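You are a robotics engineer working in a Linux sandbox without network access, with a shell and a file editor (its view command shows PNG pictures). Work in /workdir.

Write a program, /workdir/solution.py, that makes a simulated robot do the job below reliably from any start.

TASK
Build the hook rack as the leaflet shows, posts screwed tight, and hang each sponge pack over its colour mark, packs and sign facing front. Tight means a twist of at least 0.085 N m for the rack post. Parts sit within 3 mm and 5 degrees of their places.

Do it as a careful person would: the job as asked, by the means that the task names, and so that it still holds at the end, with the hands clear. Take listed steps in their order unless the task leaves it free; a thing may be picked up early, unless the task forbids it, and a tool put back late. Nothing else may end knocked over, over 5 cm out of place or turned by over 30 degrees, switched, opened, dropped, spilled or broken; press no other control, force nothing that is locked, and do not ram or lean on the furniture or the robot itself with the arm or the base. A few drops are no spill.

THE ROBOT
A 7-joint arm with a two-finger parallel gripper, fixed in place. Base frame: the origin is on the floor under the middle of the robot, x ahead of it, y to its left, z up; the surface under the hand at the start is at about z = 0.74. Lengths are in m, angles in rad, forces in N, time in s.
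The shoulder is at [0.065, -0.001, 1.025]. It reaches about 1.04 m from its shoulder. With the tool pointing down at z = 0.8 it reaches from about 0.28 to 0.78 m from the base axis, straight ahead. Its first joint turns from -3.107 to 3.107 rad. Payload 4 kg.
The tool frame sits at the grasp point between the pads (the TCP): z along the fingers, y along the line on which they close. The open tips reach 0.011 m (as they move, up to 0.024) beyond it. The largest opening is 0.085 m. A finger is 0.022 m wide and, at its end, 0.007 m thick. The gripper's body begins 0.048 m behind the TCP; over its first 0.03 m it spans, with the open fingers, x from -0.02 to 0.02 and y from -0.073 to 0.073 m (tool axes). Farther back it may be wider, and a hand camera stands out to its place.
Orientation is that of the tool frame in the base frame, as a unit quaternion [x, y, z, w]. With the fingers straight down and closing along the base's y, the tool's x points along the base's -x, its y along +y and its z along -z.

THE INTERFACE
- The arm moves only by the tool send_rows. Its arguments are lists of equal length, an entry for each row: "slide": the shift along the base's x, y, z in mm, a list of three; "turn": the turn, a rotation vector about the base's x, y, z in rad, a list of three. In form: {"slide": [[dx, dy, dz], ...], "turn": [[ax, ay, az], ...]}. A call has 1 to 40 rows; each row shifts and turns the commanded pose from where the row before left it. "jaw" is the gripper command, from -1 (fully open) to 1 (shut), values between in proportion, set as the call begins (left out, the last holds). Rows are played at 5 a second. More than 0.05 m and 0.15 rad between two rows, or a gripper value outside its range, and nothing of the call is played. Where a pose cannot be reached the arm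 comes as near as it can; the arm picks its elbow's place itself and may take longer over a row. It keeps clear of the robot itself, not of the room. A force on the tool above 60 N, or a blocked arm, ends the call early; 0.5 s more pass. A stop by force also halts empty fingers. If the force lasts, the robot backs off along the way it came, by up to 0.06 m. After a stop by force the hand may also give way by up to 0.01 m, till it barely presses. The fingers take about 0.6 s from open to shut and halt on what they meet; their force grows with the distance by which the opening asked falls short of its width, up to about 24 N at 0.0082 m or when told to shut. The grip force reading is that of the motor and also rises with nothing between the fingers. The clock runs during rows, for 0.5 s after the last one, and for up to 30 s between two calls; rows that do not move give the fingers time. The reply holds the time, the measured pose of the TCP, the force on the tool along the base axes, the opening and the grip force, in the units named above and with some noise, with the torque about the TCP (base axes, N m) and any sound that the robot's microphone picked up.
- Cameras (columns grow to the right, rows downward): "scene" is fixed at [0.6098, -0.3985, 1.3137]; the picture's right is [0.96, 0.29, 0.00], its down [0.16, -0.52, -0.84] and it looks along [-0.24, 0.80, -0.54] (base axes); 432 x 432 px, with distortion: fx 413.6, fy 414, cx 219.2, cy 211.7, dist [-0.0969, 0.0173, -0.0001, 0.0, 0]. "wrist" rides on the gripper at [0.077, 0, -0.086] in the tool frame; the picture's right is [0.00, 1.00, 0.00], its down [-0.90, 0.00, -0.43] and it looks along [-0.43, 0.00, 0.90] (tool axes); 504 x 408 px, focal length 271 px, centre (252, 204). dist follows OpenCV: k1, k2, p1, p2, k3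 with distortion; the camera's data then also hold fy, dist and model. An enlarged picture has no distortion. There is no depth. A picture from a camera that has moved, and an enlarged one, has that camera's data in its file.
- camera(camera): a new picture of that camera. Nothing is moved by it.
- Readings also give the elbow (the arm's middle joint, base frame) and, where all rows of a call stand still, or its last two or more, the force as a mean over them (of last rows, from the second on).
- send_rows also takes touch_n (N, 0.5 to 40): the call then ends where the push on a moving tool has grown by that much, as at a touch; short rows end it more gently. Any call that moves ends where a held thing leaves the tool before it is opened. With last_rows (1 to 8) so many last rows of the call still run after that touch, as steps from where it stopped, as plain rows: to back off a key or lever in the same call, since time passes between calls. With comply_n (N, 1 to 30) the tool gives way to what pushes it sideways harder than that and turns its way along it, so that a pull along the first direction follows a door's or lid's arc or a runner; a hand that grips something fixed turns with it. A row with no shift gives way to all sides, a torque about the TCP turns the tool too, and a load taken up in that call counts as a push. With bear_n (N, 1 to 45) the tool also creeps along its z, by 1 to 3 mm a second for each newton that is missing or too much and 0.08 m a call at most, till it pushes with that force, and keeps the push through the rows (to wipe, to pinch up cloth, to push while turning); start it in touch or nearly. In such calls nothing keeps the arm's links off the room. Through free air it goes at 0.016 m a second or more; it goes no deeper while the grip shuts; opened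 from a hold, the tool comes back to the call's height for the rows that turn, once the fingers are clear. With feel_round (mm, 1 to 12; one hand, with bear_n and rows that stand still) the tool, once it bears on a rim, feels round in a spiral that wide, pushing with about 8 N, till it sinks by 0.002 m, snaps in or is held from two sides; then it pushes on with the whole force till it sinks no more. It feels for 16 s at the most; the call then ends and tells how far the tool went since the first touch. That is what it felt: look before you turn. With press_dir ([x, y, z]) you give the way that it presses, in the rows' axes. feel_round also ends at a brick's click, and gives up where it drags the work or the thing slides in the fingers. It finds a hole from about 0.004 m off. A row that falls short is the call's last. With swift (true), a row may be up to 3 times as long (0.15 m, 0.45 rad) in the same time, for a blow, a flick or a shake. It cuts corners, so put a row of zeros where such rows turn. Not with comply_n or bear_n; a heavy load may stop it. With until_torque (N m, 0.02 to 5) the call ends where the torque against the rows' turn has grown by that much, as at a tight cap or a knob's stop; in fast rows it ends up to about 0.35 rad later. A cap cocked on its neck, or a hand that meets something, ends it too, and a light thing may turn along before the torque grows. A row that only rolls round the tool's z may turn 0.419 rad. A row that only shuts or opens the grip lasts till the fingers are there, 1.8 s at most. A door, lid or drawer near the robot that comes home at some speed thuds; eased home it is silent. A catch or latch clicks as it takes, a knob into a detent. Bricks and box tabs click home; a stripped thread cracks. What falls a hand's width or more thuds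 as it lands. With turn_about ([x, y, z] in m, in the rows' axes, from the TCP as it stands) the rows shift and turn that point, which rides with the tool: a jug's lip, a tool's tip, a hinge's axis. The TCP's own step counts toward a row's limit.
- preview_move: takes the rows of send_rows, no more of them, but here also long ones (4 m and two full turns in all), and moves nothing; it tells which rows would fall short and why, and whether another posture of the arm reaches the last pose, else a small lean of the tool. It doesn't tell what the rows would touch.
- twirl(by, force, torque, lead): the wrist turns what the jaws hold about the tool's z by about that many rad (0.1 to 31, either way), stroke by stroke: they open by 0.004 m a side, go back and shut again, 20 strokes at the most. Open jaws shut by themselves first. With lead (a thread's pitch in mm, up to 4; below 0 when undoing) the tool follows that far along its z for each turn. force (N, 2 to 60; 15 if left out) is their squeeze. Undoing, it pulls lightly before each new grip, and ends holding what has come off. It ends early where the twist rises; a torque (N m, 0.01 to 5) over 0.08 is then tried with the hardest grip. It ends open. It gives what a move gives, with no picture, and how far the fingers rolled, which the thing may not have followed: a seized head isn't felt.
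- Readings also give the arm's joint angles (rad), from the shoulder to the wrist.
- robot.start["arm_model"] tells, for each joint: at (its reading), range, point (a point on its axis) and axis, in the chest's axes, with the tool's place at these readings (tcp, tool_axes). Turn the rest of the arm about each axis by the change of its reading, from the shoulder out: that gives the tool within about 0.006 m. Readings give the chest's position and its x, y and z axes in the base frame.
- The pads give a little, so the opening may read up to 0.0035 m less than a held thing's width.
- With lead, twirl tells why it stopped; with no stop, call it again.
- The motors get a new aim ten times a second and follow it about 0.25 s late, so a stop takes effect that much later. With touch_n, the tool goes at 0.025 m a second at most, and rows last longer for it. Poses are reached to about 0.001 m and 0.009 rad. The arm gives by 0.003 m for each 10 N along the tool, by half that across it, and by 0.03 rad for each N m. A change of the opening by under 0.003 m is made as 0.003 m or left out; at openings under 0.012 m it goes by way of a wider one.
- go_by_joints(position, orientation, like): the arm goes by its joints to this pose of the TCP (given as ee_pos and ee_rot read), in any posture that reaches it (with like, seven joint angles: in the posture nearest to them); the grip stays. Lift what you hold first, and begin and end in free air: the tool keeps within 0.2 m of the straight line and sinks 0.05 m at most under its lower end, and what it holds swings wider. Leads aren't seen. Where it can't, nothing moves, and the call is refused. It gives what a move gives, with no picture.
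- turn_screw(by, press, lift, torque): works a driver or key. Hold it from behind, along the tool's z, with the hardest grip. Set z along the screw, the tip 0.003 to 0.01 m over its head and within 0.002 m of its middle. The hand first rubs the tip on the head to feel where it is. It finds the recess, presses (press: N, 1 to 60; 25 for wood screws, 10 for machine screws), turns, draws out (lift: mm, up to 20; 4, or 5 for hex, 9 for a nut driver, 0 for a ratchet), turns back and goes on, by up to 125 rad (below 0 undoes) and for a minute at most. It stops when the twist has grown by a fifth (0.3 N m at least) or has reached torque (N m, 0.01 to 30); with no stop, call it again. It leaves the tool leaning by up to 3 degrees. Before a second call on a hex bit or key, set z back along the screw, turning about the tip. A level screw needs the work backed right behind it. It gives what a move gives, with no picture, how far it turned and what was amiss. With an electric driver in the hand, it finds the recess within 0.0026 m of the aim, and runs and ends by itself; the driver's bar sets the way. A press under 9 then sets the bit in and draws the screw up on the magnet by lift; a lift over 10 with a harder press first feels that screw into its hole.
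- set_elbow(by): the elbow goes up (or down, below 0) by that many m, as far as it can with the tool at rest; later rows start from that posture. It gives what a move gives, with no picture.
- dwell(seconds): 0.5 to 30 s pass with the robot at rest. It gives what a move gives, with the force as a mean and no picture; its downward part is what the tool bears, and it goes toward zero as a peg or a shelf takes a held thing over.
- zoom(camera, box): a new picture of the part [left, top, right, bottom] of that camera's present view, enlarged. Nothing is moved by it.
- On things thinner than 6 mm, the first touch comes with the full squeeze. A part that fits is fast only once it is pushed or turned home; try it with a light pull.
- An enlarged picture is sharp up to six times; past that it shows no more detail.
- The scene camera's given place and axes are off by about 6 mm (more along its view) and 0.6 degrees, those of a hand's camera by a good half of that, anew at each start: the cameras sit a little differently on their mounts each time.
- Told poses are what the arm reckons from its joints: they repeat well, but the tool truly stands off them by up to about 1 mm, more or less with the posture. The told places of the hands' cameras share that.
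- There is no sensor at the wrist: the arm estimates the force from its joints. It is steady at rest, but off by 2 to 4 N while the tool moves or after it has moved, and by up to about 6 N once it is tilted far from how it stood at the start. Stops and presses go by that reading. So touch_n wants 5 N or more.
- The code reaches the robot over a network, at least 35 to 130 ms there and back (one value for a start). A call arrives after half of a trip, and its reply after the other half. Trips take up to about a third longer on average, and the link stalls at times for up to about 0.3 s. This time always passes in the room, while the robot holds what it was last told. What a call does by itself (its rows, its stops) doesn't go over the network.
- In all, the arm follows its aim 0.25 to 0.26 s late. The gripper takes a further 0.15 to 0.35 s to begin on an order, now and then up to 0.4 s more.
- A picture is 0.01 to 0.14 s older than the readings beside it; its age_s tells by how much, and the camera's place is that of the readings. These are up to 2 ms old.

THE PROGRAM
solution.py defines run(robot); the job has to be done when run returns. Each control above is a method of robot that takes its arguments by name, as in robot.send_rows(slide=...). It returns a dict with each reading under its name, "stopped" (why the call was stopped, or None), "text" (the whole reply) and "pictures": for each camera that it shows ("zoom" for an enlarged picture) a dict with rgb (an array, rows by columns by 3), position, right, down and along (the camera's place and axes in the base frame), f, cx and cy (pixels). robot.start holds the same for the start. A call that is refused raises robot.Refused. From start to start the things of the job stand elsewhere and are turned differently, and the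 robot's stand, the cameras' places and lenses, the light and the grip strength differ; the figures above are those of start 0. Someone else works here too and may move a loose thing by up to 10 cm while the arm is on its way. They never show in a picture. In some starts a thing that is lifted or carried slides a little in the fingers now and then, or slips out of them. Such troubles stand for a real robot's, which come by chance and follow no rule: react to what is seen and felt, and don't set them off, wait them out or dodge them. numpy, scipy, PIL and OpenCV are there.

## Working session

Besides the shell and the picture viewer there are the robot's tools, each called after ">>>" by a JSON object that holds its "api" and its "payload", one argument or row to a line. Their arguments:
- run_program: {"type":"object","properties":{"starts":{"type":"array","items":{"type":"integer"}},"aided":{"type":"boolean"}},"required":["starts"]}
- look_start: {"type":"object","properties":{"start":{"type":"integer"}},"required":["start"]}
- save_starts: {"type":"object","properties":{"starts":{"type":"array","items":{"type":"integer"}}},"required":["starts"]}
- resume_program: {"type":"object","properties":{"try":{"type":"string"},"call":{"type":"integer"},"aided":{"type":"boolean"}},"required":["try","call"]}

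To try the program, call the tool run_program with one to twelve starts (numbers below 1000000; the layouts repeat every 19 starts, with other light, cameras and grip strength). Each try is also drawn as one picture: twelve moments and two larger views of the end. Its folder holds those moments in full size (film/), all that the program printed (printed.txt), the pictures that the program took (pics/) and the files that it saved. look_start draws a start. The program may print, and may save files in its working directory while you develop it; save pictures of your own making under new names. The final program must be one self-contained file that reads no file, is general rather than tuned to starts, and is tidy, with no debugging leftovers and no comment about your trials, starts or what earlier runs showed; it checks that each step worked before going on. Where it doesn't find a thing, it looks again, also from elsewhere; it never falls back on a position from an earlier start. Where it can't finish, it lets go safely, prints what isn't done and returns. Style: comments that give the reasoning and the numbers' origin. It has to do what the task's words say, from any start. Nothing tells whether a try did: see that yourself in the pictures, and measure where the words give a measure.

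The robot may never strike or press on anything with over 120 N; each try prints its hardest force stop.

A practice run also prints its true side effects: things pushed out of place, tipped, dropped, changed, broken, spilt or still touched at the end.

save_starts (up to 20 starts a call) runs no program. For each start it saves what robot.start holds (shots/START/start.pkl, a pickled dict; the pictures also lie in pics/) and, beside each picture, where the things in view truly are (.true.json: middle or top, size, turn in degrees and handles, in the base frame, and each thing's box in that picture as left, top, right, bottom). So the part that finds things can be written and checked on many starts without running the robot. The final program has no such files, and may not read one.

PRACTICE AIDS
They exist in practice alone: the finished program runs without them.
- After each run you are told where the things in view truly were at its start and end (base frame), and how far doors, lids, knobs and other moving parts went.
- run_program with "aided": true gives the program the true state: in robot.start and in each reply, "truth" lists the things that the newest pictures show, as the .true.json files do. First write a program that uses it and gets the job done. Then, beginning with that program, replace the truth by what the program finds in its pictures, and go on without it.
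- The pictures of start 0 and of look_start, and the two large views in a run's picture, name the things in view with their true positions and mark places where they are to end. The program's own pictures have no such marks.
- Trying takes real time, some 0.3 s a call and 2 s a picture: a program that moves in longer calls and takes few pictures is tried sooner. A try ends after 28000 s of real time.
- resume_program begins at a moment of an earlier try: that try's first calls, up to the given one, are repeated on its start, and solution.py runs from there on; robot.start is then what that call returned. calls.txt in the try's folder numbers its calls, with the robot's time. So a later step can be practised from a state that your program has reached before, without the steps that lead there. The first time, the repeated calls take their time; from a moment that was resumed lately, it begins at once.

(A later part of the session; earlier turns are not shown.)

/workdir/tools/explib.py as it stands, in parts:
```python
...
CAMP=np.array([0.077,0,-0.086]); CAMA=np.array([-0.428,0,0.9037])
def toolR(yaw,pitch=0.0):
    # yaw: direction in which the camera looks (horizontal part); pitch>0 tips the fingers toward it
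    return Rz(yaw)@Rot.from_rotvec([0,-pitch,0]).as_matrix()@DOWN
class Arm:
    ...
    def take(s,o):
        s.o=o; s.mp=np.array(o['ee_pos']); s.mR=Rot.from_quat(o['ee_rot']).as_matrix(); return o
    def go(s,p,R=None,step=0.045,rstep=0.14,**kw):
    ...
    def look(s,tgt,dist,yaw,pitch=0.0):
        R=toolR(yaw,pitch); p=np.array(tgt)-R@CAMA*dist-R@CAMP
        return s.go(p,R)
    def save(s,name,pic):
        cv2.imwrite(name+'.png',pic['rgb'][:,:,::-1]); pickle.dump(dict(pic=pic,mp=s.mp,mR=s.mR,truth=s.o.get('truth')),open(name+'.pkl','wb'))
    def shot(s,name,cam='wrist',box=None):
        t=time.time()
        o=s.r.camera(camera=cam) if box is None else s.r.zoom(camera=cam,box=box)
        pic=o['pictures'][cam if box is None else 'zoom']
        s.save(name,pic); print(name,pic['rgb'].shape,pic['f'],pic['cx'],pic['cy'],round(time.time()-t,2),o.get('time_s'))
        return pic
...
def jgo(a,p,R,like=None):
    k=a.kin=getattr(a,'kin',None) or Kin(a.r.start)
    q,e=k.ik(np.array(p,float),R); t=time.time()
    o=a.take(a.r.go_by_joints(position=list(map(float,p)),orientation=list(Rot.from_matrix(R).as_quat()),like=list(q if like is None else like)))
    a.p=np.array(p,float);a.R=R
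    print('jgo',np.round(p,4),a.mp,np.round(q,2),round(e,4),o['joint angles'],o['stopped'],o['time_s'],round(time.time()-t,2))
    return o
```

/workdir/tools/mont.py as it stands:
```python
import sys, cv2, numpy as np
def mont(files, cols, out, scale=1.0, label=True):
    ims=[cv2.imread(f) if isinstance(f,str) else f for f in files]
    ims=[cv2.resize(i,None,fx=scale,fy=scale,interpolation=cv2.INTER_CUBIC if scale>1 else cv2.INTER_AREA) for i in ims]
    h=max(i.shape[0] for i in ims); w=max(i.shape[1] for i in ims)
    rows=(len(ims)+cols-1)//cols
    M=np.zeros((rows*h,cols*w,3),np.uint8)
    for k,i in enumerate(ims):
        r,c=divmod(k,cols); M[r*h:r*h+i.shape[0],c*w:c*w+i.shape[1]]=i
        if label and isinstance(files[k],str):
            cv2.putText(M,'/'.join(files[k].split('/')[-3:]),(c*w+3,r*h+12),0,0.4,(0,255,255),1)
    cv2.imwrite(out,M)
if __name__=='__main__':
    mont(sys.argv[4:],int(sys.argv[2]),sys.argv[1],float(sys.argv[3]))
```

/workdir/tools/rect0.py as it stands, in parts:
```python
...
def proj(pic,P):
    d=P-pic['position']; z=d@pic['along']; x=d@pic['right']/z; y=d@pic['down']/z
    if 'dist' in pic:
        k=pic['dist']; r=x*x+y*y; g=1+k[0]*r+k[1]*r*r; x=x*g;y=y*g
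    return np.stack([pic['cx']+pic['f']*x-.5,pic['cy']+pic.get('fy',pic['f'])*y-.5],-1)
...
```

>>> {"api": "run_program", "payload": {
  "starts": [0],
  "aided": true
}}

```text
start 0: the program ran to its end; ended at 47 s after 44 calls; force stops 0; side effects: none; picture: runs/003_start0/film.png
truly, at the start (base frame, m): hook rack base middle [0.454, 0.356, 0.751], turned -54.0 degrees; notched bar middle [0.325, 0.207, 0.749], turned -48.0 degrees; saddle hook middle [0.518, 0.135, 0.771], turned -49.0 degrees; saddle hook middle [0.547, 0.101, 0.771], turned -49.0 degrees; saddle hook middle [0.576, 0.067, 0.771], turned -49.0 degrees; pink sponge pack middle [0.285, 0.487, 0.785], turned -48.0 degrees; orange sponge pack middle [0.426, 0.595, 0.785], turned -80.0 degrees; purple sponge pack middle [0.184, 0.34, 0.785], turned -29.0 degrees; hook rack sign middle [0.375, 0.274, 0.766], turned -41.0 degrees; rack post middle [0.63, 0.217, 0.75], turned -93.0 degrees; rack post middle [0.666, 0.153, 0.818], turned 148.0 degrees; face powder box middle [0.039, 0.52, 0.752], turned -45.0 degrees; address label middle [0.214, 0.653, 0.815], turned -45.0 degrees; mascara box middle [0.106, 0.601, 0.751], turned -45.0 degrees; label feeder middle [0.259, 0.697, 0.777], turned -45.0 degrees; brown carton right bottom flap middle [-0.048, 0.638, 0.744], turned to -0.0 degrees (shut 90.0, open 0.0)
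truly, at the end (base frame, m): hook rack base middle [0.454, 0.356, 0.751], turned -54.0 degrees; notched bar middle [0.325, 0.207, 0.749], turned -48.0 degrees; saddle hook middle [0.518, 0.135, 0.771], turned -49.0 degrees; saddle hook middle [0.547, 0.101, 0.771], turned -49.0 degrees; saddle hook middle [0.576, 0.067, 0.771], turned -49.0 degrees; pink sponge pack middle [0.285, 0.487, 0.785], turned -48.0 degrees; orange sponge pack middle [0.426, 0.595, 0.785], turned -80.0 degrees; purple sponge pack middle [0.184, 0.34, 0.785], turned -29.0 degrees; hook rack sign middle [0.375, 0.274, 0.766], turned -41.0 degrees; rack post middle [0.63, 0.217, 0.75], turned -93.0 degrees; rack post middle [0.666, 0.153, 0.818], turned 148.0 degrees; hook rack leaflet middle [0.674, 0.47, 0.873], turned -50.0 degrees; hook holder middle [0.563, 0.115, 0.76], turned -49.0 degrees; address label middle [0.214, 0.653, 0.815], turned -45.0 degrees; label feeder middle [0.259, 0.697, 0.777], turned -45.0 degrees
truly, parts that move: brown carton right bottom flap turns from 90 (shut) to 0 (open) degrees: -0 at the start, -0 to -0 on the way, -0 at the end
 err [ 0.005 -0.001 -0.002] None [] t 27.2 0.42 [0.738, 0.545, 0.307, 1.868, -0.604, 0.723, -1.597]
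cal07 (408, 504, 3) 271.2 252.0 204.0 0.31 None
   q [0.738, 0.545, 0.307, 1.868, -0.604, 0.723, -1.597]
go [0.4161 0.3539 0.8937] -> [0.4162 0.3537 0.8945] rot err [-0.     0.001 -0.002] None [] t 29.5 0.85 [1.272, 0.67, 0.469, 1.538, 0.073, 1.026, -1.71]
cal08 (408, 504, 3) 271.2 252.0 204.0 0.28 None
   q [1.272, 0.67, 0.469, 1.538, 0.073, 1.026, -1.71]
go [0.4543 0.3643 1.0011] -> [0.4545 0.3645 1.0013] rot err [-0.003 -0.    -0.004] None [] t 32.5 1.03 [0.693, 0.456, -0.068, 1.431, 0.026, 1.08, 0.026]
cal09 (408, 504, 3) 271.2 252.0 204.0 0.38 None
   q [0.693, 0.456, -0.068, 1.431, 0.026, 1.08, 0.026]
go [0.43   0.37   0.8919] -> [0.4309 0.3708 0.8916] rot err [ 0.  0. -0.] None [] t 34.3 0.64 [0.639, 0.665, -0.244, 1.449, 0.173, 1.049, 0.651]
cal10 (408, 504, 3) 271.2 252.0 204.0 0.29 None
   q [0.639, 0.665, -0.244, 1.449, 0.173, 1.049, 0.651]
go [0.4088 0.3612 0.8919] -> [0.4098 0.3611 0.8915] rot err [-0.001 -0.002 -0.004] None [] t 36.1 0.65 [0.52, 0.654, -0.459, 1.529, 0.318, 1.031, 1.3]
cal11 (408, 504, 3) 271.2 252.0 204.0 0.29 None
   q [0.52, 0.654, -0.459, 1.529, 0.318, 1.031, 1.3]
go [0.3762 0.3938 0.8732] -> [0.3769 0.3939 0.8725] rot err [ 0.    -0.003 -0.001] None [] t 37.4 0.51 [0.927, 0.726, -0.281, 1.478, 0.56, 1.159, 0.923]
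cal12 (408, 504, 3) 271.2 252.0 204.0 0.46 None
   q [0.927, 0.726, -0.281, 1.478, 0.56, 1.159, 0.923]
go [0.4459 0.3241 0.8639] -> [0.4448 0.3257 0.8641] rot err [-0.     0.003 -0.002] None [] t 39.8 0.87 [0.145, 0.803, -0.625, 1.499, 0.108, 1.004, 1.677]
cal13 (408, 504, 3) 271.2 252.0 204.0 0.38 None
   q [0.145, 0.803, -0.625, 1.499, 0.108, 1.004, 1.677]
go [0.3794 0.3489 0.9371] -> [0.3792 0.3496 0.938 ] rot err [-0.003 -0.006 -0.002] None [] t 41.6 0.82 [0.4, 0.586, -0.681, 1.56, 0.387, 1.136, 1.805]
cal14 (408, 504, 3) 271.2 252.0 204.0 0.31 None
   q [0.4, 0.586, -0.681, 1.56, 0.387, 1.136, 1.805]
go [0.43   0.3914 0.9371] -> [0.4295 0.392  0.938 ] rot err [-0.    -0.003 -0.001] None [] t 44.3 1.13 [0.642, 0.653, -0.304, 1.318, 0.195, 1.201, 0.614]
cal15 (408, 504, 3) 271.2 252.0 204.0 0.31 None
   q [0.642, 0.653, -0.304, 1.318, 0.195, 1.201, 0.614]
go [0.4603 0.3703 0.919 ] -> [0.4605 0.3704 0.9197] rot err [-0.002 -0.001 -0.005] None [] t 46.9 0.98 [0.682, 0.665, -0.108, 1.326, 0.072, 1.152, -0.005]
cal16 (408, 504, 3) 271.2 252.0 204.0 0.45 None
   q [0.682, 0.665, -0.108, 1.326, 0.072, 1.152, -0.005]
```

```bash
cd /workdir; R=runs/003_start0; grep -A12 jgo $R/printed.txt | head -24; python3 tools/mont.py view/a.png 4 1 $R/{over,s0z,s1z,s2z,cal00,cal03,cal05,cal13}.png
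```

```text
jgo [0.33 0.25 1.05] [0.3299 0.2497 1.0502] [ 0.74  0.15 -0.    1.68 -0.    1.31  0.04] 0.0 [0.759, 0.15, 0.023, 1.681, -0.007, 1.309, 0.054] None 5.7 2.19
time_s: 5.7
ee_pos: [0.3299, 0.2497, 1.0502]
ee_rot: [0.923, 0.384, 0.0, -0.002]
contact_force: [-1.3, -0.5, -0.3]
torque: [-0.06, -0.01, -0.3]
grip_width: 0.0851
grasp_force: 0.0
joint angles: [0.759, 0.15, 0.023, 1.681, -0.007, 1.309, 0.054]
elbow: [0.1098, 0.0398, 1.4411]
chest position: [0.0001, 0.0, 1.0249]
chest axes: [[1.0, 0.0, 0.0], [0.0, 1.0, 0.0], [0.0, 0.0, 1.0]]
over (408, 504, 3) 271.2 252.0 204.0 0.52 None
--
jgo [0.33 0.25 1.05] [0.3302 0.2498 1.05  ] [ 0.74  0.15 -0.    1.68 -0.    1.31  1.09] 0.0 [0.728, 0.154, -0.012, 1.679, -0.002, 1.309, 1.087] None 9.6 1.4
s1 (432, 432, 3) 413.6 219.2 211.7 0.36 None
   q [0.728, 0.154, -0.012, 1.679, -0.002, 1.309, 1.087]
s1z (432, 432, 3) 1136.7 358.4 601.6 0.27 None
jgo [0.33 0.25 1.05] [0.3302 0.2499 1.0498] [ 0.74  0.15 -0.    1.68 -0.    1.31 -0.39] 0.0 [0.77, 0.155, 0.033, 1.677, -0.005, 1.312, -0.384] None 14.8 1.84
s2 (432, 432, 3) 413.6 219.2 211.7 0.44 None
   q [0.77, 0.155, 0.033, 1.677, -0.005, 1.312, -0.384]
s2z (432, 432, 3) 1136.7 358.4 601.6 0.29 None
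go [0.4603 0.3703 0.919 ] -> [0.4603 0.3708 0.9188] rot err [-0.002 -0.001 -0.   ] None [] t 16.6 0.7 [0.695, 0.667, -0.089, 1.326, 0.059, 1.15, -0.003]
cal00 (408, 504, 3) 271.2 252.0 204.0 0.28 None
```

View /workdir/view/a.png

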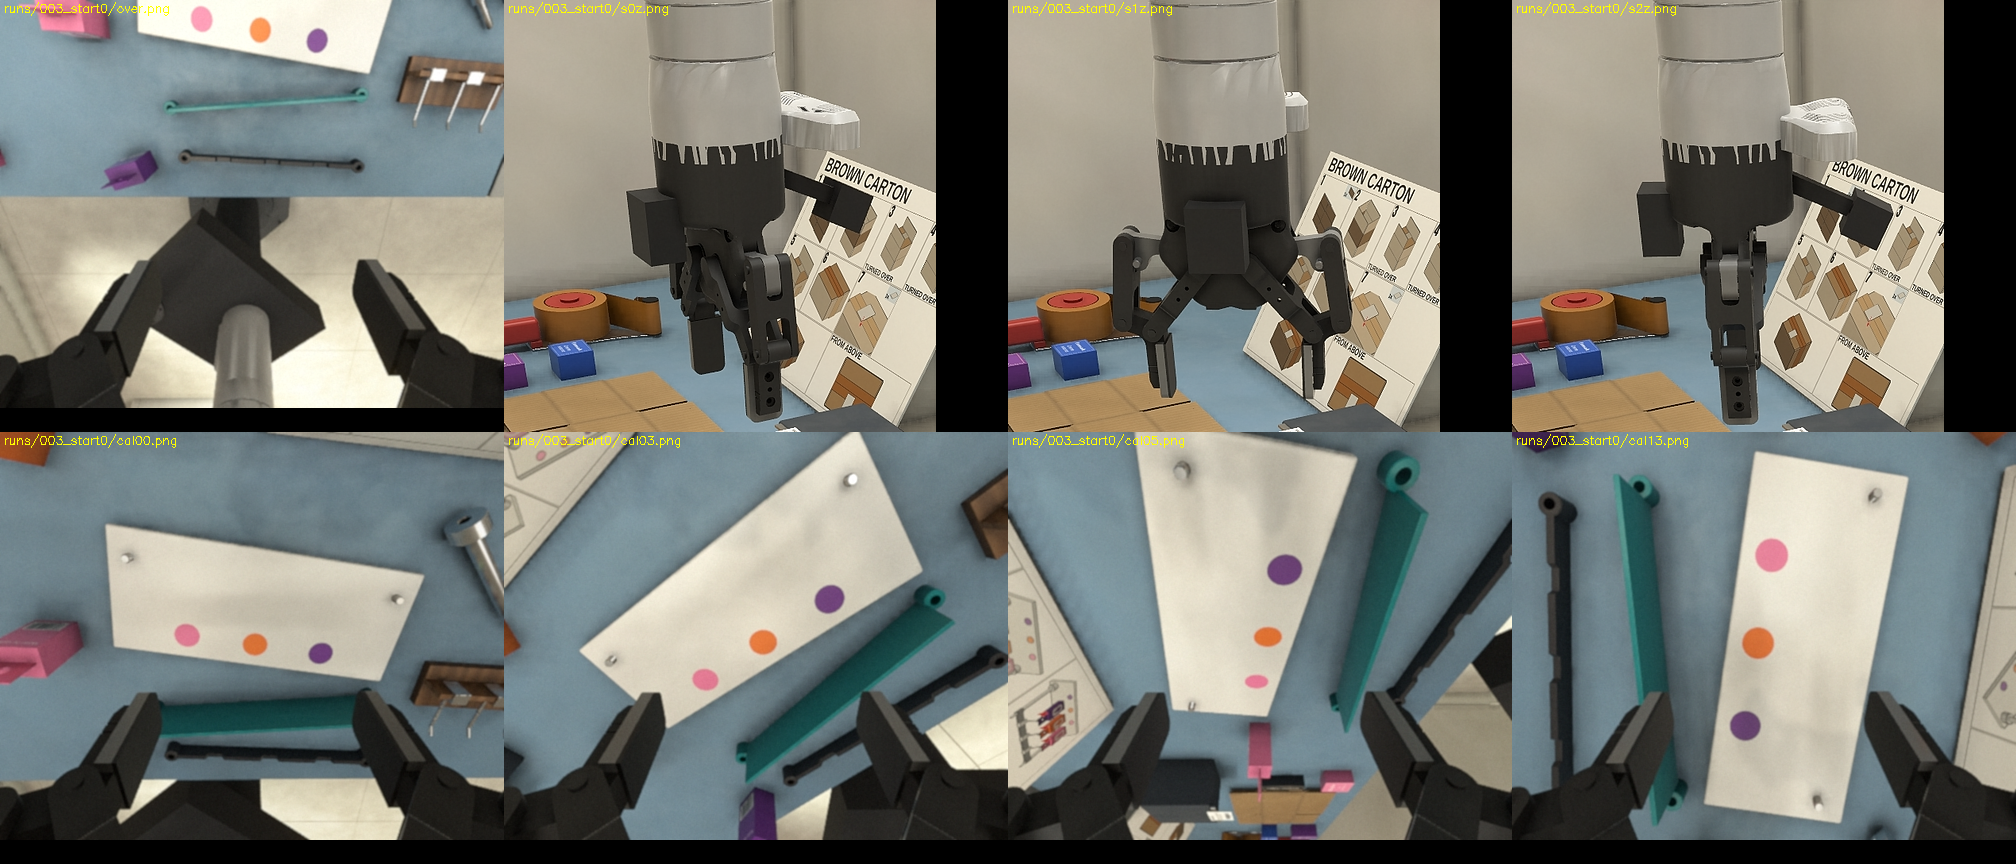

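```bash
cd /workdir; cat > tools/cal0.py <<'E'
import pickle,numpy as np,cv2,sys,glob
from scipy.spatial.transform import Rotation as Rot
from scipy.optimize import least_squares
sys.path.insert(0,'tools'); from rect0 import proj
np.set_printoptions(precision=3,suppress=True,linewidth=160)
def load(f): return pickle.load(open(f,'rb'))
def cam(pic):
    u,_,v=np.linalg.svd(np.array([pic['right'],pic['down'],pic['along']]).T); return u@v,np.array(pic['position'])
def dots(pic,c,yaw):
    # centroid in the rectified plane, mapped back to a pixel
    out=[]
    a=np.radians(yaw); ex=np.array([np.cos(a),np.sin(a),0]); ey=np.array([-np.sin(a),np.cos(a),0])
    for x in (-.07,0,.07):
        P=np.array(c)+ex*x-ey*.036
        ok=True
        for it in range(3):
            h=0.02 if it==0 else 0.0165
            u,v=np.meshgrid(np.linspace(-h,h,101),np.linspace(-h,h,101))
            q=proj(pic,P+u[...,None]*ex+v[...,None]*ey).astype(np.float32)
            im=cv2.remap(pic['rgb'].astype(np.float32),q[...,0],q[...,1],cv2.INTER_LINEAR)
            r=np.hypot(u,v); w=np.median(im[(r>.0145)&(r<.0165)],0); d=np.median(im[r<.006],0)
            al=np.clip(((im-w)@(d-w))/((d-w)@(d-w)),0,1); al=np.clip((al-.2)/.6,0,1)*(r<h)
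            P=P+ex*(al*u).sum()/al.sum()+ey*(al*v).sum()/al.sum()
        rad=np.sqrt(al.sum()/np.pi)*2*h/100
        out.append(np.r_[proj(pic,P),rad])
    return np.array(out)
if __name__=='__main__':
    S=[load(f) for f in sorted(glob.glob('runs/003_start0/cal*.pkl'))]
    obs=[dots(s['pic'],[.454,.356,.752],-54) for s in S]
    print(np.array(obs)[:,:,2].T*1000)
    M=[(s['mR'].T@(cam(s['pic'])[1]-s['mp']),Rot.from_matrix(s['mR'].T@cam(s['pic'])[0]).as_rotvec()) for s in S]
    print('mount',np.mean([m[0] for m in M],0)*1000,np.std([m[0] for m in M],0)*1000,np.mean([m[1] for m in M],0)*1000,np.std([m[1] for m in M],0)*1000)
    def res(x,idx):
        r=[]
        for i in idx:
            R,p=cam(S[i]['pic']); p=p+R@x[:3]; R=R@Rot.from_rotvec(x[3:6]).as_matrix()
            P=x[7:].reshape(3,3); d=(P-p)@R
            q=d[:,:2]/d[:,2:]*271.2*(1+x[6])+[252-.5,204-.5]
            r.append(((q-obs[i][:,:2])*d[:,2:]/271.2*1000*(abs(obs[i][:,2:]-.0125)<.001)).ravel())
        return np.r_[np.concatenate(r),x[6]*FW]
    x0=np.r_[np.zeros(7),np.tile([.43,.34,.752],3)]
    for FW in (1e5,1):
      for idx in (range(17),[0,4,11,1,2],[0,4,11,5,13],[3,10,14,7,8]):
        o=least_squares(res,x0,args=(idx,)); print(o.x[:7]*1000,o.x[10:13]*1000,np.linalg.norm(np.diff(o.x[7:].reshape(3,3),axis=0),axis=1)*1000,o.x[9::3]*1000,np.std(o.fun))
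        if len(idx)==17 and FW>1: print(o.fun[:-1].reshape(-1,6)); np.save('cal0.npy',o.x)
E
python3 tools/cal0.py
```

```text
[[12.918 13.065 12.825 12.914 12.857 12.817 12.752 12.957 12.858 12.707 12.986 13.    13.02  12.877 12.814 12.912 12.891]
 [12.642 12.821 12.665 12.748 12.671 12.786 12.583 12.88  12.62  12.416 12.696 12.692 12.746 12.792 12.572 12.55  12.644]
 [12.631 12.814 12.665 12.781 12.842 13.007 12.768 13.057 12.737 12.466 12.668 12.688 12.626 12.765 12.574 12.603 12.631]]
mount [ 76.272   0.527 -86.505] [0.267 0.181 0.173] [-348.655 -348.875 1542.777] [1.595 1.778 0.756]
[-3.434 -5.016  3.054  0.476  4.931 -0.849 -0.   ] [426.227 335.446 750.761] [69.87  69.988] [751.059 750.761 750.405] 0.23704917881397466
[[ 0.094  0.298  0.055  0.162  0.145  0.093]
 [-0.349 -0.329  0.004  0.008  0.058 -0.197]
 [-0.279 -0.088 -0.283 -0.139 -0.22  -0.264]
 [ 0.038 -0.262 -0.064 -0.272  0.033 -0.29 ]
 [-0.102  0.007 -0.21   0.087  0.12   0.226]
 [ 0.278  0.272  0.055  0.44  -0.151  0.664]
 [ 0.201 -0.348  0.293 -0.381  0.284 -0.326]
 [ 0.316 -0.157  0.283 -0.081  0.256 -0.079]
 [-0.411  0.287 -0.024  0.064 -0.127  0.044]
 [ 0.145  0.057  0.162  0.036  0.198  0.055]
 [-0.157  0.028  0.111 -0.042  0.124  0.029]
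 [ 0.476  0.17   0.208  0.103  0.131  0.084]
 [ 0.43  -0.152  0.22  -0.186  0.318 -0.308]
 [-0.325  0.312 -0.131  0.142 -0.319  0.161]
 [-0.573  0.297 -0.532  0.245 -0.7    0.154]
 [ 0.002 -0.076  0.096 -0.143  0.034 -0.087]
 [-0.088  0.023 -0.122 -0.114 -0.    -0.229]]
[-3.54  -5.733  1.246 -2.207  5.393 -5.754  0.   ] [426.178 335.224 750.318] [70.493 70.587] [750.728 750.318 750.155] 0.1451718435489974
[-4.648 -3.887  4.359  4.603  9.906 -4.3    0.   ] [426.266 335.362 750.451] [69.661 69.656] [750.572 750.451 749.954] 0.1490505914031987
[-0.356 -4.594  1.653  1.04  -7.23  19.249 -0.   ] [425.926 335.502 751.455] [70.033 70.174] [751.838 751.455 750.993] 0.12808968154567824
[ -3.524  -5.149   2.713   0.446   5.046  -1.875 -33.39 ] [426.11  335.248 750.738] [72.293 72.383] [751.382 750.738 750.771] 0.2238492192709626
[-3.535 -5.739  1.227 -2.357  5.398 -5.523  6.713] [426.198 335.263 750.343] [70.041 70.137] [750.686 750.343 750.111] 0.14473930024713755
[-4.842 -3.601  4.555  5.368 10.743 -4.618 20.455] [426.343 335.471 750.521] [68.256 68.254] [750.366 750.521 749.745] 0.14663675940459905
[ -0.76   -4.587   1.352   1.235  -5.779  16.405 -13.253] [425.897 335.434 751.482] [71.02  71.139] [751.974 751.482 751.155] 0.12552246918910032
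```

```bash
cd /workdir; sed -i 's/^        print(.go.,/        log("go",/; s/^    print(.jgo.,/    log("jgo",/; s/s.save(name,pic); print(/s.save(name,pic); log(/; s/truth=s.o.get(.truth.))/o={k:v for k,v in s.o.items() if k!="pictures"})/' tools/explib.py; cat >> tools/explib.py <<'E'
def log(*a):
    print(*a,file=open('log.txt','a'))
D=np.radians
def zoomat(a,name,P,half):
    pic=a.lastpic; d=np.array(P)-pic['position']; z=d@pic['along']
    u=pic['cx']+pic['f']*(d@pic['right'])/z; v=pic['cy']+pic['f']*(d@pic['down'])/z
    h,w=pic['rgb'].shape[:2]; hv=half*h/w
    u=np.clip(u,half,w-half); v=np.clip(v,hv,h-hv)
    return a.shot(name,a.lastcam,[float(u-half),float(v-hv),float(u+half),float(v+hv)])
def shot(a,name,cam='wrist'):
    a.take(a.r.dwell(seconds=0.5))
    a.lastpic=a.shot(name,cam); a.lastcam=cam
def jaw(a,j):
    o=a.take(a.r.send_rows(slide=[[0,0,0]]*3,turn=[[0,0,0]]*3,jaw=j)); log('jaw',j,o['grip_width'],o['grasp_force'],o['time_s']); return o
E
cat tools/explib.py > solution.py; cat >> solution.py <<'E'
def run(robot):
    a=Arm(robot)
    jgo(a,[0.4,0.3,1.05],toolR(D(225)))
    B=np.array([0.48,0.375,0.75]); k=0
    for yaw,pitch,dist in [(225,0,.28),(225,0,.2),(225,-25,.25),(135,0,.25),(135,20,.25),(135,-20,.25),(225,-10,.36),(315,0,.25),(315,20,.25),(315,-20,.22),(225,-25,.26)]:
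        a.look(B,dist,D(yaw),D(pitch)); shot(a,f'cal{k:02d}'); k+=1
        if k==3:
            for j in (-1,-.75,-.5,-.25,0,.25,.5,.75,.85,1):
                jaw(a,j); shot(a,f'fing{j}')
            jaw(a,-1)
    def views(name,P,vs,size):
        for i,(yaw,pitch,dist) in enumerate(vs):
            if i==0: a.go([a.p[0],a.p[1],.96]); R=toolR(D(yaw),D(pitch)); p=np.array(P)-R@CAMA*dist-R@CAMP; a.go([p[0],p[1],.96],R)
            a.look(P,dist,D(yaw),D(pitch)); shot(a,f'{name}{i}'); zoomat(a,f'{name}{i}z',P,max(42,size/dist*271/2))
    views('hookside',[0.492,0.178,0.746],[(225,-25,.17),(225,-5,.17),(290,-5,.17),(315,10,.17),(315,-25,.17)],.1)
    views('hook',[0.558,0.117,0.771],[(216,-25,.17),(216,15,.17),(306,15,.17),(306,-25,.17),(345,15,.17)],.11)
    views('postl',[0.677,0.225,0.75],[(200,-25,.27),(270,-15,.27),(290,-25,.27)],.2)
    a.go([0.55,0.2,1.0],toolR(D(290)))
    jgo(a,[0.58,0.25,1.0],toolR(D(50),D(25)))
    a.look([0.699,0.293,0.82],.25,D(50),D(35)); shot(a,'posts0'); zoomat(a,'posts0z',[0.699,0.293,0.82],110); zoomat(a,'posts0t',[0.699,0.293,0.875],50);zoomat(a,'posts0f',[0.699,0.293,0.75],42)
    a.go([0.45,0.25,1.0],toolR(D(50),D(10)))
    jgo(a,[0.4,0.3,1.0],toolR(D(225)))
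    views('bar',[0.331,0.287,0.749],[(226,-25,.17),(226,-45,.17)],.1)
    views('barend',[0.331+.125*np.cos(D(-44)),0.287+.125*np.sin(D(-44)),0.749],[(226,-25,.17),(226,-50,.17),(316,-25,.17)],.06)
    views('signend',[0.405+.125*np.cos(D(-45)),0.3+.125*np.sin(D(-45)),0.76],[(226,-25,.17),(226,15,.17),(226,-55,.17),(316,-35,.17),(316,15,.17)],.08)
    views('pack',[0.184,0.398,0.79],[(222,-25,.2),(222,20,.2),(312,15,.2),(132,15,.2),(222,-55,.2)],.13)
    views('stud',[0.494+.125*np.cos(D(-35))-.037*np.sin(D(-35)),0.395+.125*np.sin(D(-35))+.037*np.cos(D(-35)),0.755],[(225,-25,.17),(315,20,.17)],.05)
E
```

```text
(no output)
```

>>> {"api": "run_program", "payload": {
  "starts": [17],
  "aided": true
}}

```text
start 17: the program ran to its end; ended at 233 s after 211 calls; force stops 0; side effects: none; picture: runs/004_start17/film.png
truly, at the start (base frame, m): hook rack base middle [0.494, 0.395, 0.751], turned -35.0 degrees; notched bar middle [0.331, 0.287, 0.749], turned -44.0 degrees; saddle hook middle [0.492, 0.178, 0.746], turned -135.0 degrees; saddle hook middle [0.558, 0.117, 0.771], turned -54.0 degrees; saddle hook middle [0.584, 0.08, 0.771], turned -54.0 degrees; pink sponge pack middle [0.297, 0.489, 0.785], turned -37.0 degrees; orange sponge pack middle [0.333, 0.54, 0.785], turned -65.0 degrees; purple sponge pack middle [0.184, 0.398, 0.785], turned -48.0 degrees; hook rack sign middle [0.405, 0.3, 0.766], turned -45.0 degrees; rack post middle [0.699, 0.293, 0.818], turned 105.0 degrees; rack post middle [0.677, 0.225, 0.75], turned 171.0 degrees; label feeder middle [0.294, 0.733, 0.777], turned -45.0 degrees; hook rack leaflet middle [0.696, 0.571, 0.873], turned -29.0 degrees; hook holder middle [0.575, 0.13, 0.76], turned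 -54.0 degrees
truly, at the end (base frame, m): hook rack base middle [0.494, 0.395, 0.751], turned -35.0 degrees; notched bar middle [0.331, 0.287, 0.749], turned -44.0 degrees; saddle hook middle [0.492, 0.178, 0.746], turned -135.0 degrees; saddle hook middle [0.558, 0.117, 0.771], turned -54.0 degrees; saddle hook middle [0.584, 0.08, 0.771], turned -54.0 degrees; purple sponge pack middle [0.184, 0.398, 0.785], turned -48.0 degrees; hook rack sign middle [0.405, 0.3, 0.766], turned -45.0 degrees; rack post middle [0.699, 0.293, 0.818], turned 105.0 degrees; rack post middle [0.677, 0.225, 0.75], turned 171.0 degrees; hook rack leaflet middle [0.696, 0.571, 0.873], turned -29.0 degrees; hook holder middle [0.575, 0.13, 0.76], turned -54.0 degrees; serum bottle middle [0.857, 0.157, 0.784], turned -45.0 degrees; roll-on perfume middle [0.813, 0.113, 0.78], turned -45.0 degrees; face cream jar middle [0.765, 0.065, 0.762], turned -45.0 degrees; lip balm middle [0.714, 0.014, 0.773], turned -45.0 degrees; wrapped soap middle [0.661, -0.039, 0.765], turned -45.0 degrees
truly, parts that move: brown carton back bottom flap turns from 90 (shut) to 0 (open) degrees: 0 at the start, 0 to 0 on the way, 0 at the end; brown carton back wall turns from 90 (shut) to 0 (open) degrees: 178 at the start, 178 to 178 on the way, 178 at the end; brown carton back top flap turns from 90 (shut) to 0 (open) degrees: 0 at the start, 0 to 0 on the way, 0 at the end; brown carton right bottom flap turns from 90 (shut) to 0 (open) degrees: -0 at the start, -0 to -0 on the way, -0 at the end
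```

```bash
cd /workdir; R=runs/004_start17; grep jaw $R/log.txt; python3 tools/mont.py view/a.png 4 1 $R/{hookside0z,hookside1z,hookside3z,hook1z,hook2z,hook4z,postl0z,postl1z,posts0z,posts0t,posts0f,stud1z}.png;  python3 tools/mont.py view/b.png 4 1 $R/{bar0z,bar1z,barend0z,barend1z,signend1z,signend3z,signend4z,pack0z,pack1z,pack2z,pack4z,fing0.75}.png
```

```text
jaw -1 0.085 0.1 17.1
jaw -0.75 0.0741 0.1 19.7
jaw -0.5 0.064 0.0 22.4
jaw -0.25 0.053 0.1 25.0
jaw 0 0.0421 0.1 27.5
jaw 0.25 0.032 0.1 30.1
jaw 0.5 0.0211 0.0 32.6
jaw 0.75 0.0113 0.0 35.3
jaw 0.85 0.0059 0.0 37.9
jaw 1 0.0 17.0 40.6
jaw -1 0.085 0.1 43.6
```

View /workdir/view/a.png

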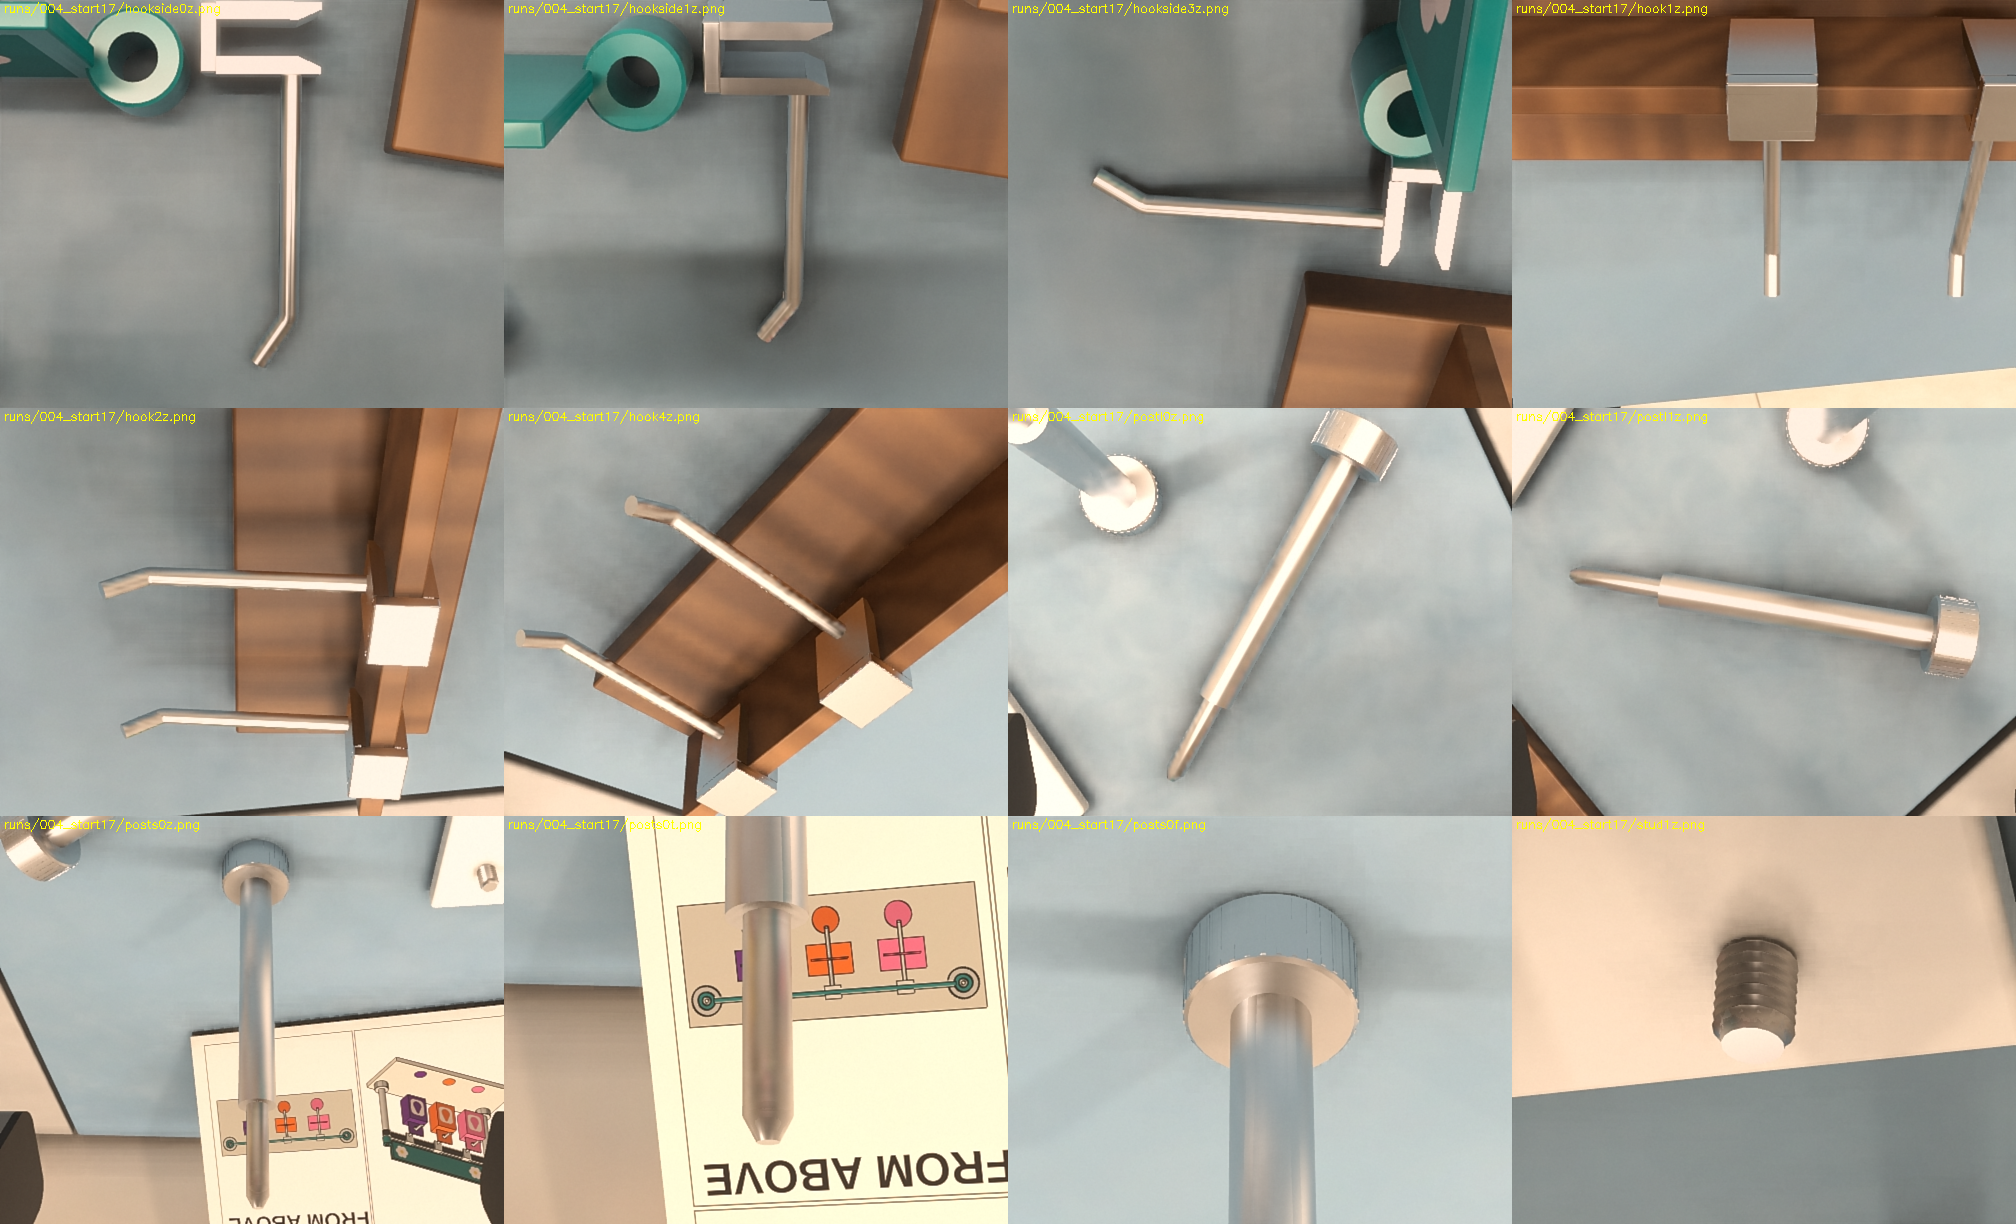

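View /workdir/view/b.png

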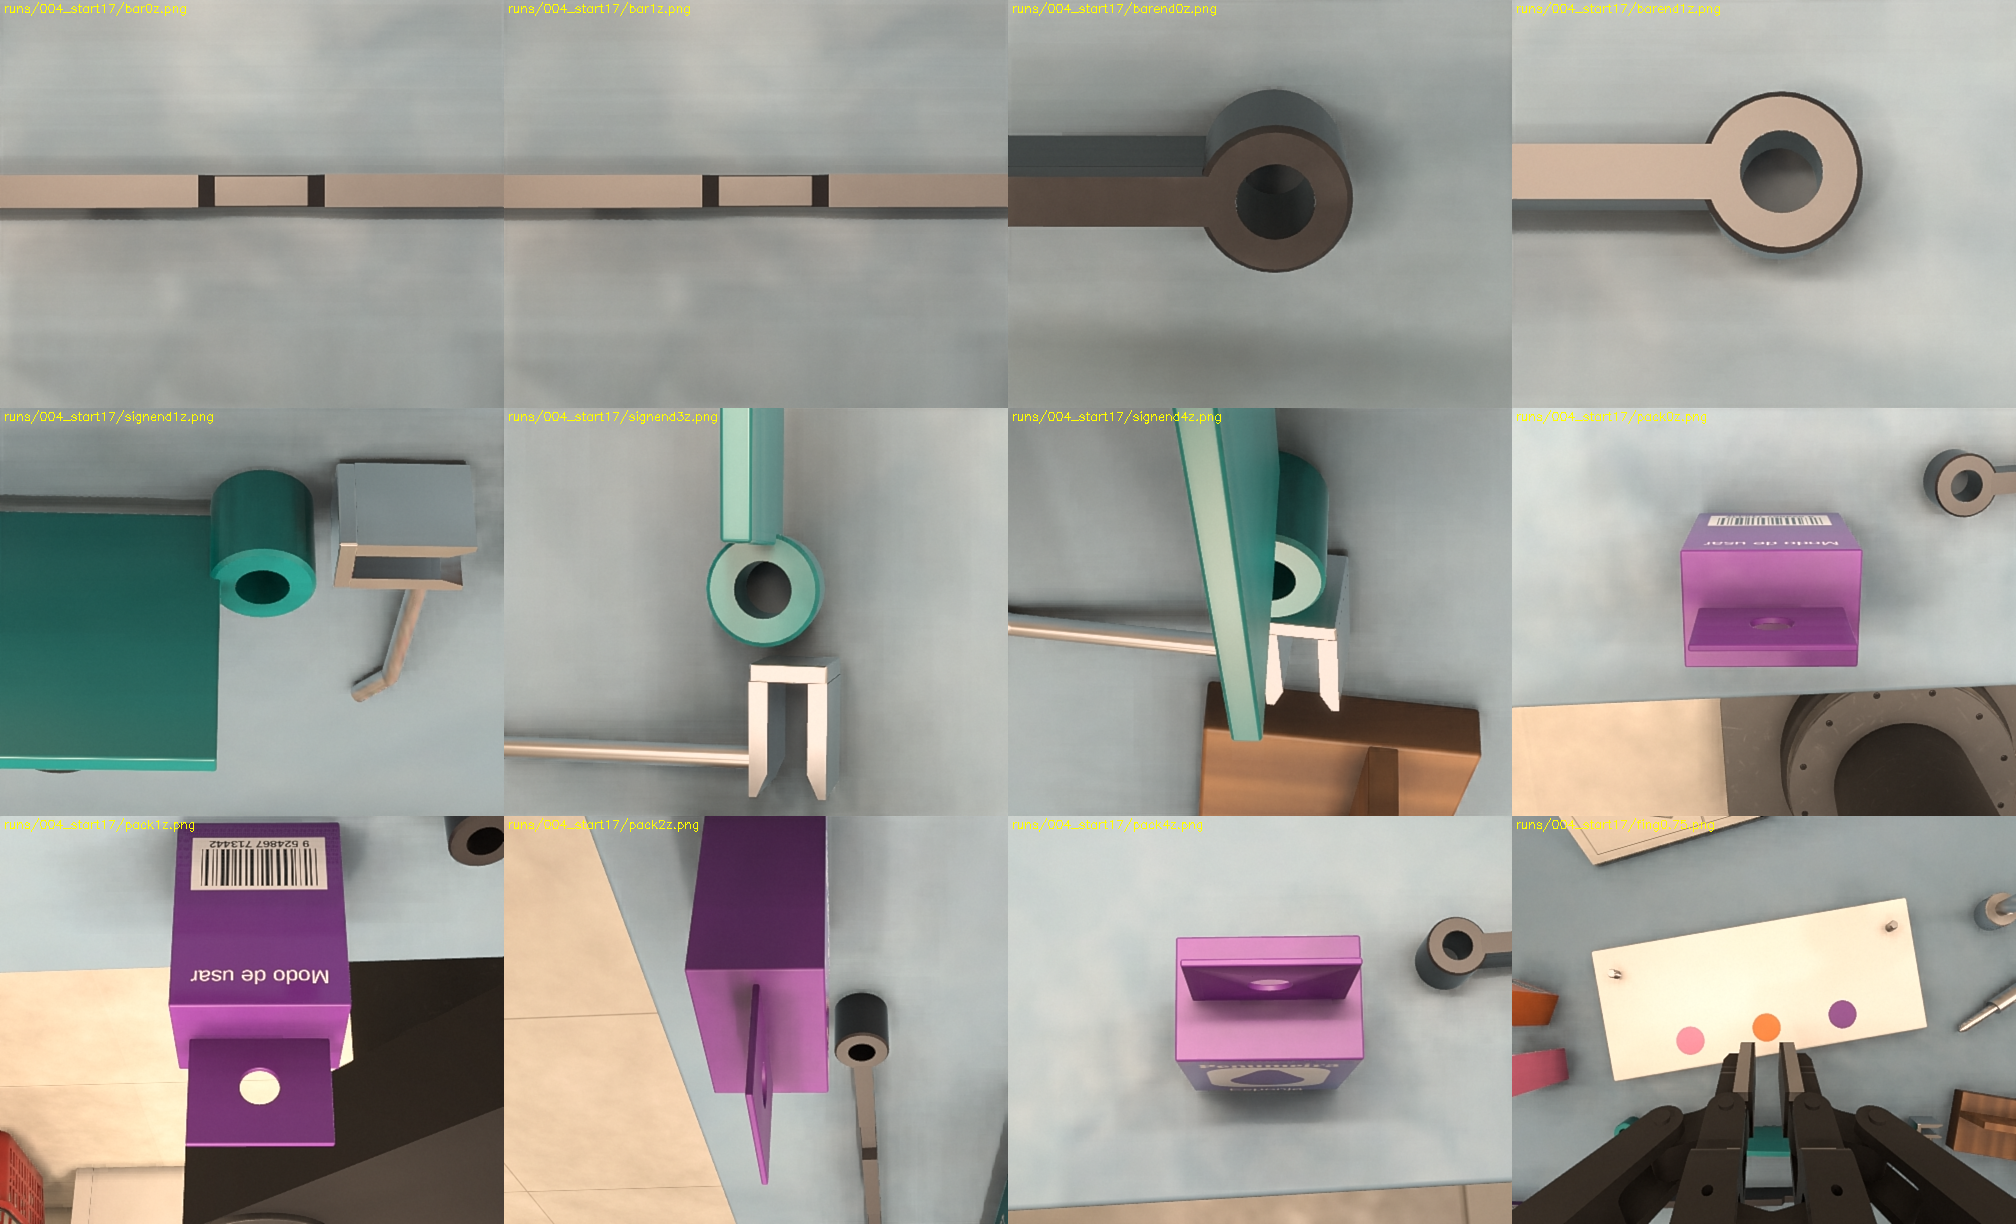

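```bash
cd /workdir; cat > tools/cal1.py <<'E'
import sys; sys.path.insert(0,'tools')
from cal0 import *
S=[load(f) for f in sorted(glob.glob('runs/004_start17/cal*.pkl'))]
obs=[dots(s['pic'],[.494,.395,.75],-35) for s in S]
print(np.array(obs)[:,:,2].T*1000)
def res(x,idx):
    r=[]
    for i in idx:
        R,p=cam(S[i]['pic']); p=p+R@x[:3]; R=R@Rot.from_rotvec(x[3:6]).as_matrix()
        P=x[6:].reshape(3,3); d=(P-p)@R
        q=d[:,:2]/d[:,2:]*271.2+[252-.5,204-.5]
        r.append(((q-obs[i][:,:2])*d[:,2:]/271.2*1000*(abs(obs[i][:,2:]-.0125)<.001)).ravel())
    return np.r_[np.concatenate(r),(np.linalg.norm(np.diff(P,axis=0),axis=1)-.07)*1e4,np.diff(P[:,2])*1e4]
o=least_squares(res,np.r_[np.zeros(6),.42,.4,.75,.48,.37,.75,.53,.33,.75],args=(range(len(S)),)); print(o.x*1000,np.std(o.fun)); np.save('cal17.npy',o.x)
E
python3 tools/cal1.py
cat > tools/meas.py <<'E'
import sys; sys.path.insert(0,'tools')
from cal0 import *
from mont import mont
X=np.load('cal17.npy')
def cpic(name):
    s=load(f'runs/004_start17/{name}.pkl'); pic=dict(s['pic']); R,p=cam(pic); p=p+R@X[:3]; R=R@Rot.from_rotvec(X[3:6]).as_matrix()
    pic.update(position=p,right=R[:,0],down=R[:,1],along=R[:,2]); return pic
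def plane(name,o,ex,ey,xr,yr,res=.0002,grid=5):
    pic=cpic(name) if isinstance(name,str) else name
    u,v=np.meshgrid(np.arange(xr[0],xr[1],res*1000),np.arange(yr[1],yr[0],-res*1000))
    q=proj(pic,np.array(o)+(u[...,None]*np.array(ex)+v[...,None]*np.array(ey))/1000).astype(np.float32)
    im=cv2.remap(np.ascontiguousarray(pic['rgb'][:,:,::-1]),q[...,0],q[...,1],cv2.INTER_CUBIC); ov=im.copy()
    for x in range(int(np.ceil(xr[0]/grid))*grid,int(xr[1]),grid):
        c=int(round((x-xr[0])/res/1000)); cv2.line(ov,(c,0),(c,im.shape[0]),(255,0,0),1)
        if x%(2*grid)==0: cv2.putText(im,str(x),(c+1,10),0,.35,(0,0,255),1);cv2.putText(ov,str(x),(c+1,10),0,.35,(0,0,255),1)
    for y in range(int(np.ceil(yr[0]/grid))*grid,int(yr[1]),grid):
        c=int(round((yr[1]-y)/res/1000)); cv2.line(ov,(0,c),(im.shape[1],c),(255,0,0),1)
        if y%(2*grid)==0: cv2.putText(im,str(y),(0,c-1),0,.35,(0,0,255),1);cv2.putText(ov,str(y),(0,c-1),0,.35,(0,0,255),1)
    return cv2.addWeighted(im,.75,ov,.25,0)
def dirs(a): a=np.radians(a); return np.array([np.cos(a),np.sin(a),0]),np.array([-np.sin(a),np.cos(a),0])
Z=np.array([0,0,1.])
if __name__=='__main__':
    ims=[]
    ex,ey=dirs(-45); ims.append(plane('hookside1z',[.492,.178,.7555],ey,-ex,(-45,45),(-20,20),.0001))
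    ims.append(plane('hookside1z',[.492,.178,.745],ey,-ex,(-45,45),(-20,20),.0001))
    ex,ey=dirs(-44); ims.append(plane('bar0z',[.331,.287,.758],ex,ey,(-45,45),(-10,10),.0001))
    ims.append(plane('barend1z',[.331,.287,.758],ex,ey,(95,145),(-15,15),.0001))
    ex,ey=dirs(-45); ims.append(np.hstack([plane('signend3z',[.405,.3,z],ex,ey,(100,145),(-15,15),.0001) for z in (.758,.792)]))
    ims.append(plane('signend1z',[.405,.3,.74]+ey*.0015,ex,Z,(90,145),(-5,60),.00015))
    mont(ims,2,'view/a.png')
E
python3 tools/meas.py
```

```text
[[12.907 13.176 13.068 13.022 12.934 13.048 12.89  13.029 12.988 13.073 13.038]
 [12.877 12.933 12.997 12.927 12.856 12.971 12.761 12.927 12.818 13.06  12.95 ]
 [12.853 12.992 12.979 12.958 12.937 13.012 12.829 12.854 12.744 12.986 12.953]]
[ -2.888   2.946   2.154   1.36    4.353  -1.221 415.754 406.741 752.253 473.126 366.634 752.25  530.483 326.51  752.247] 0.1275148110244743
```

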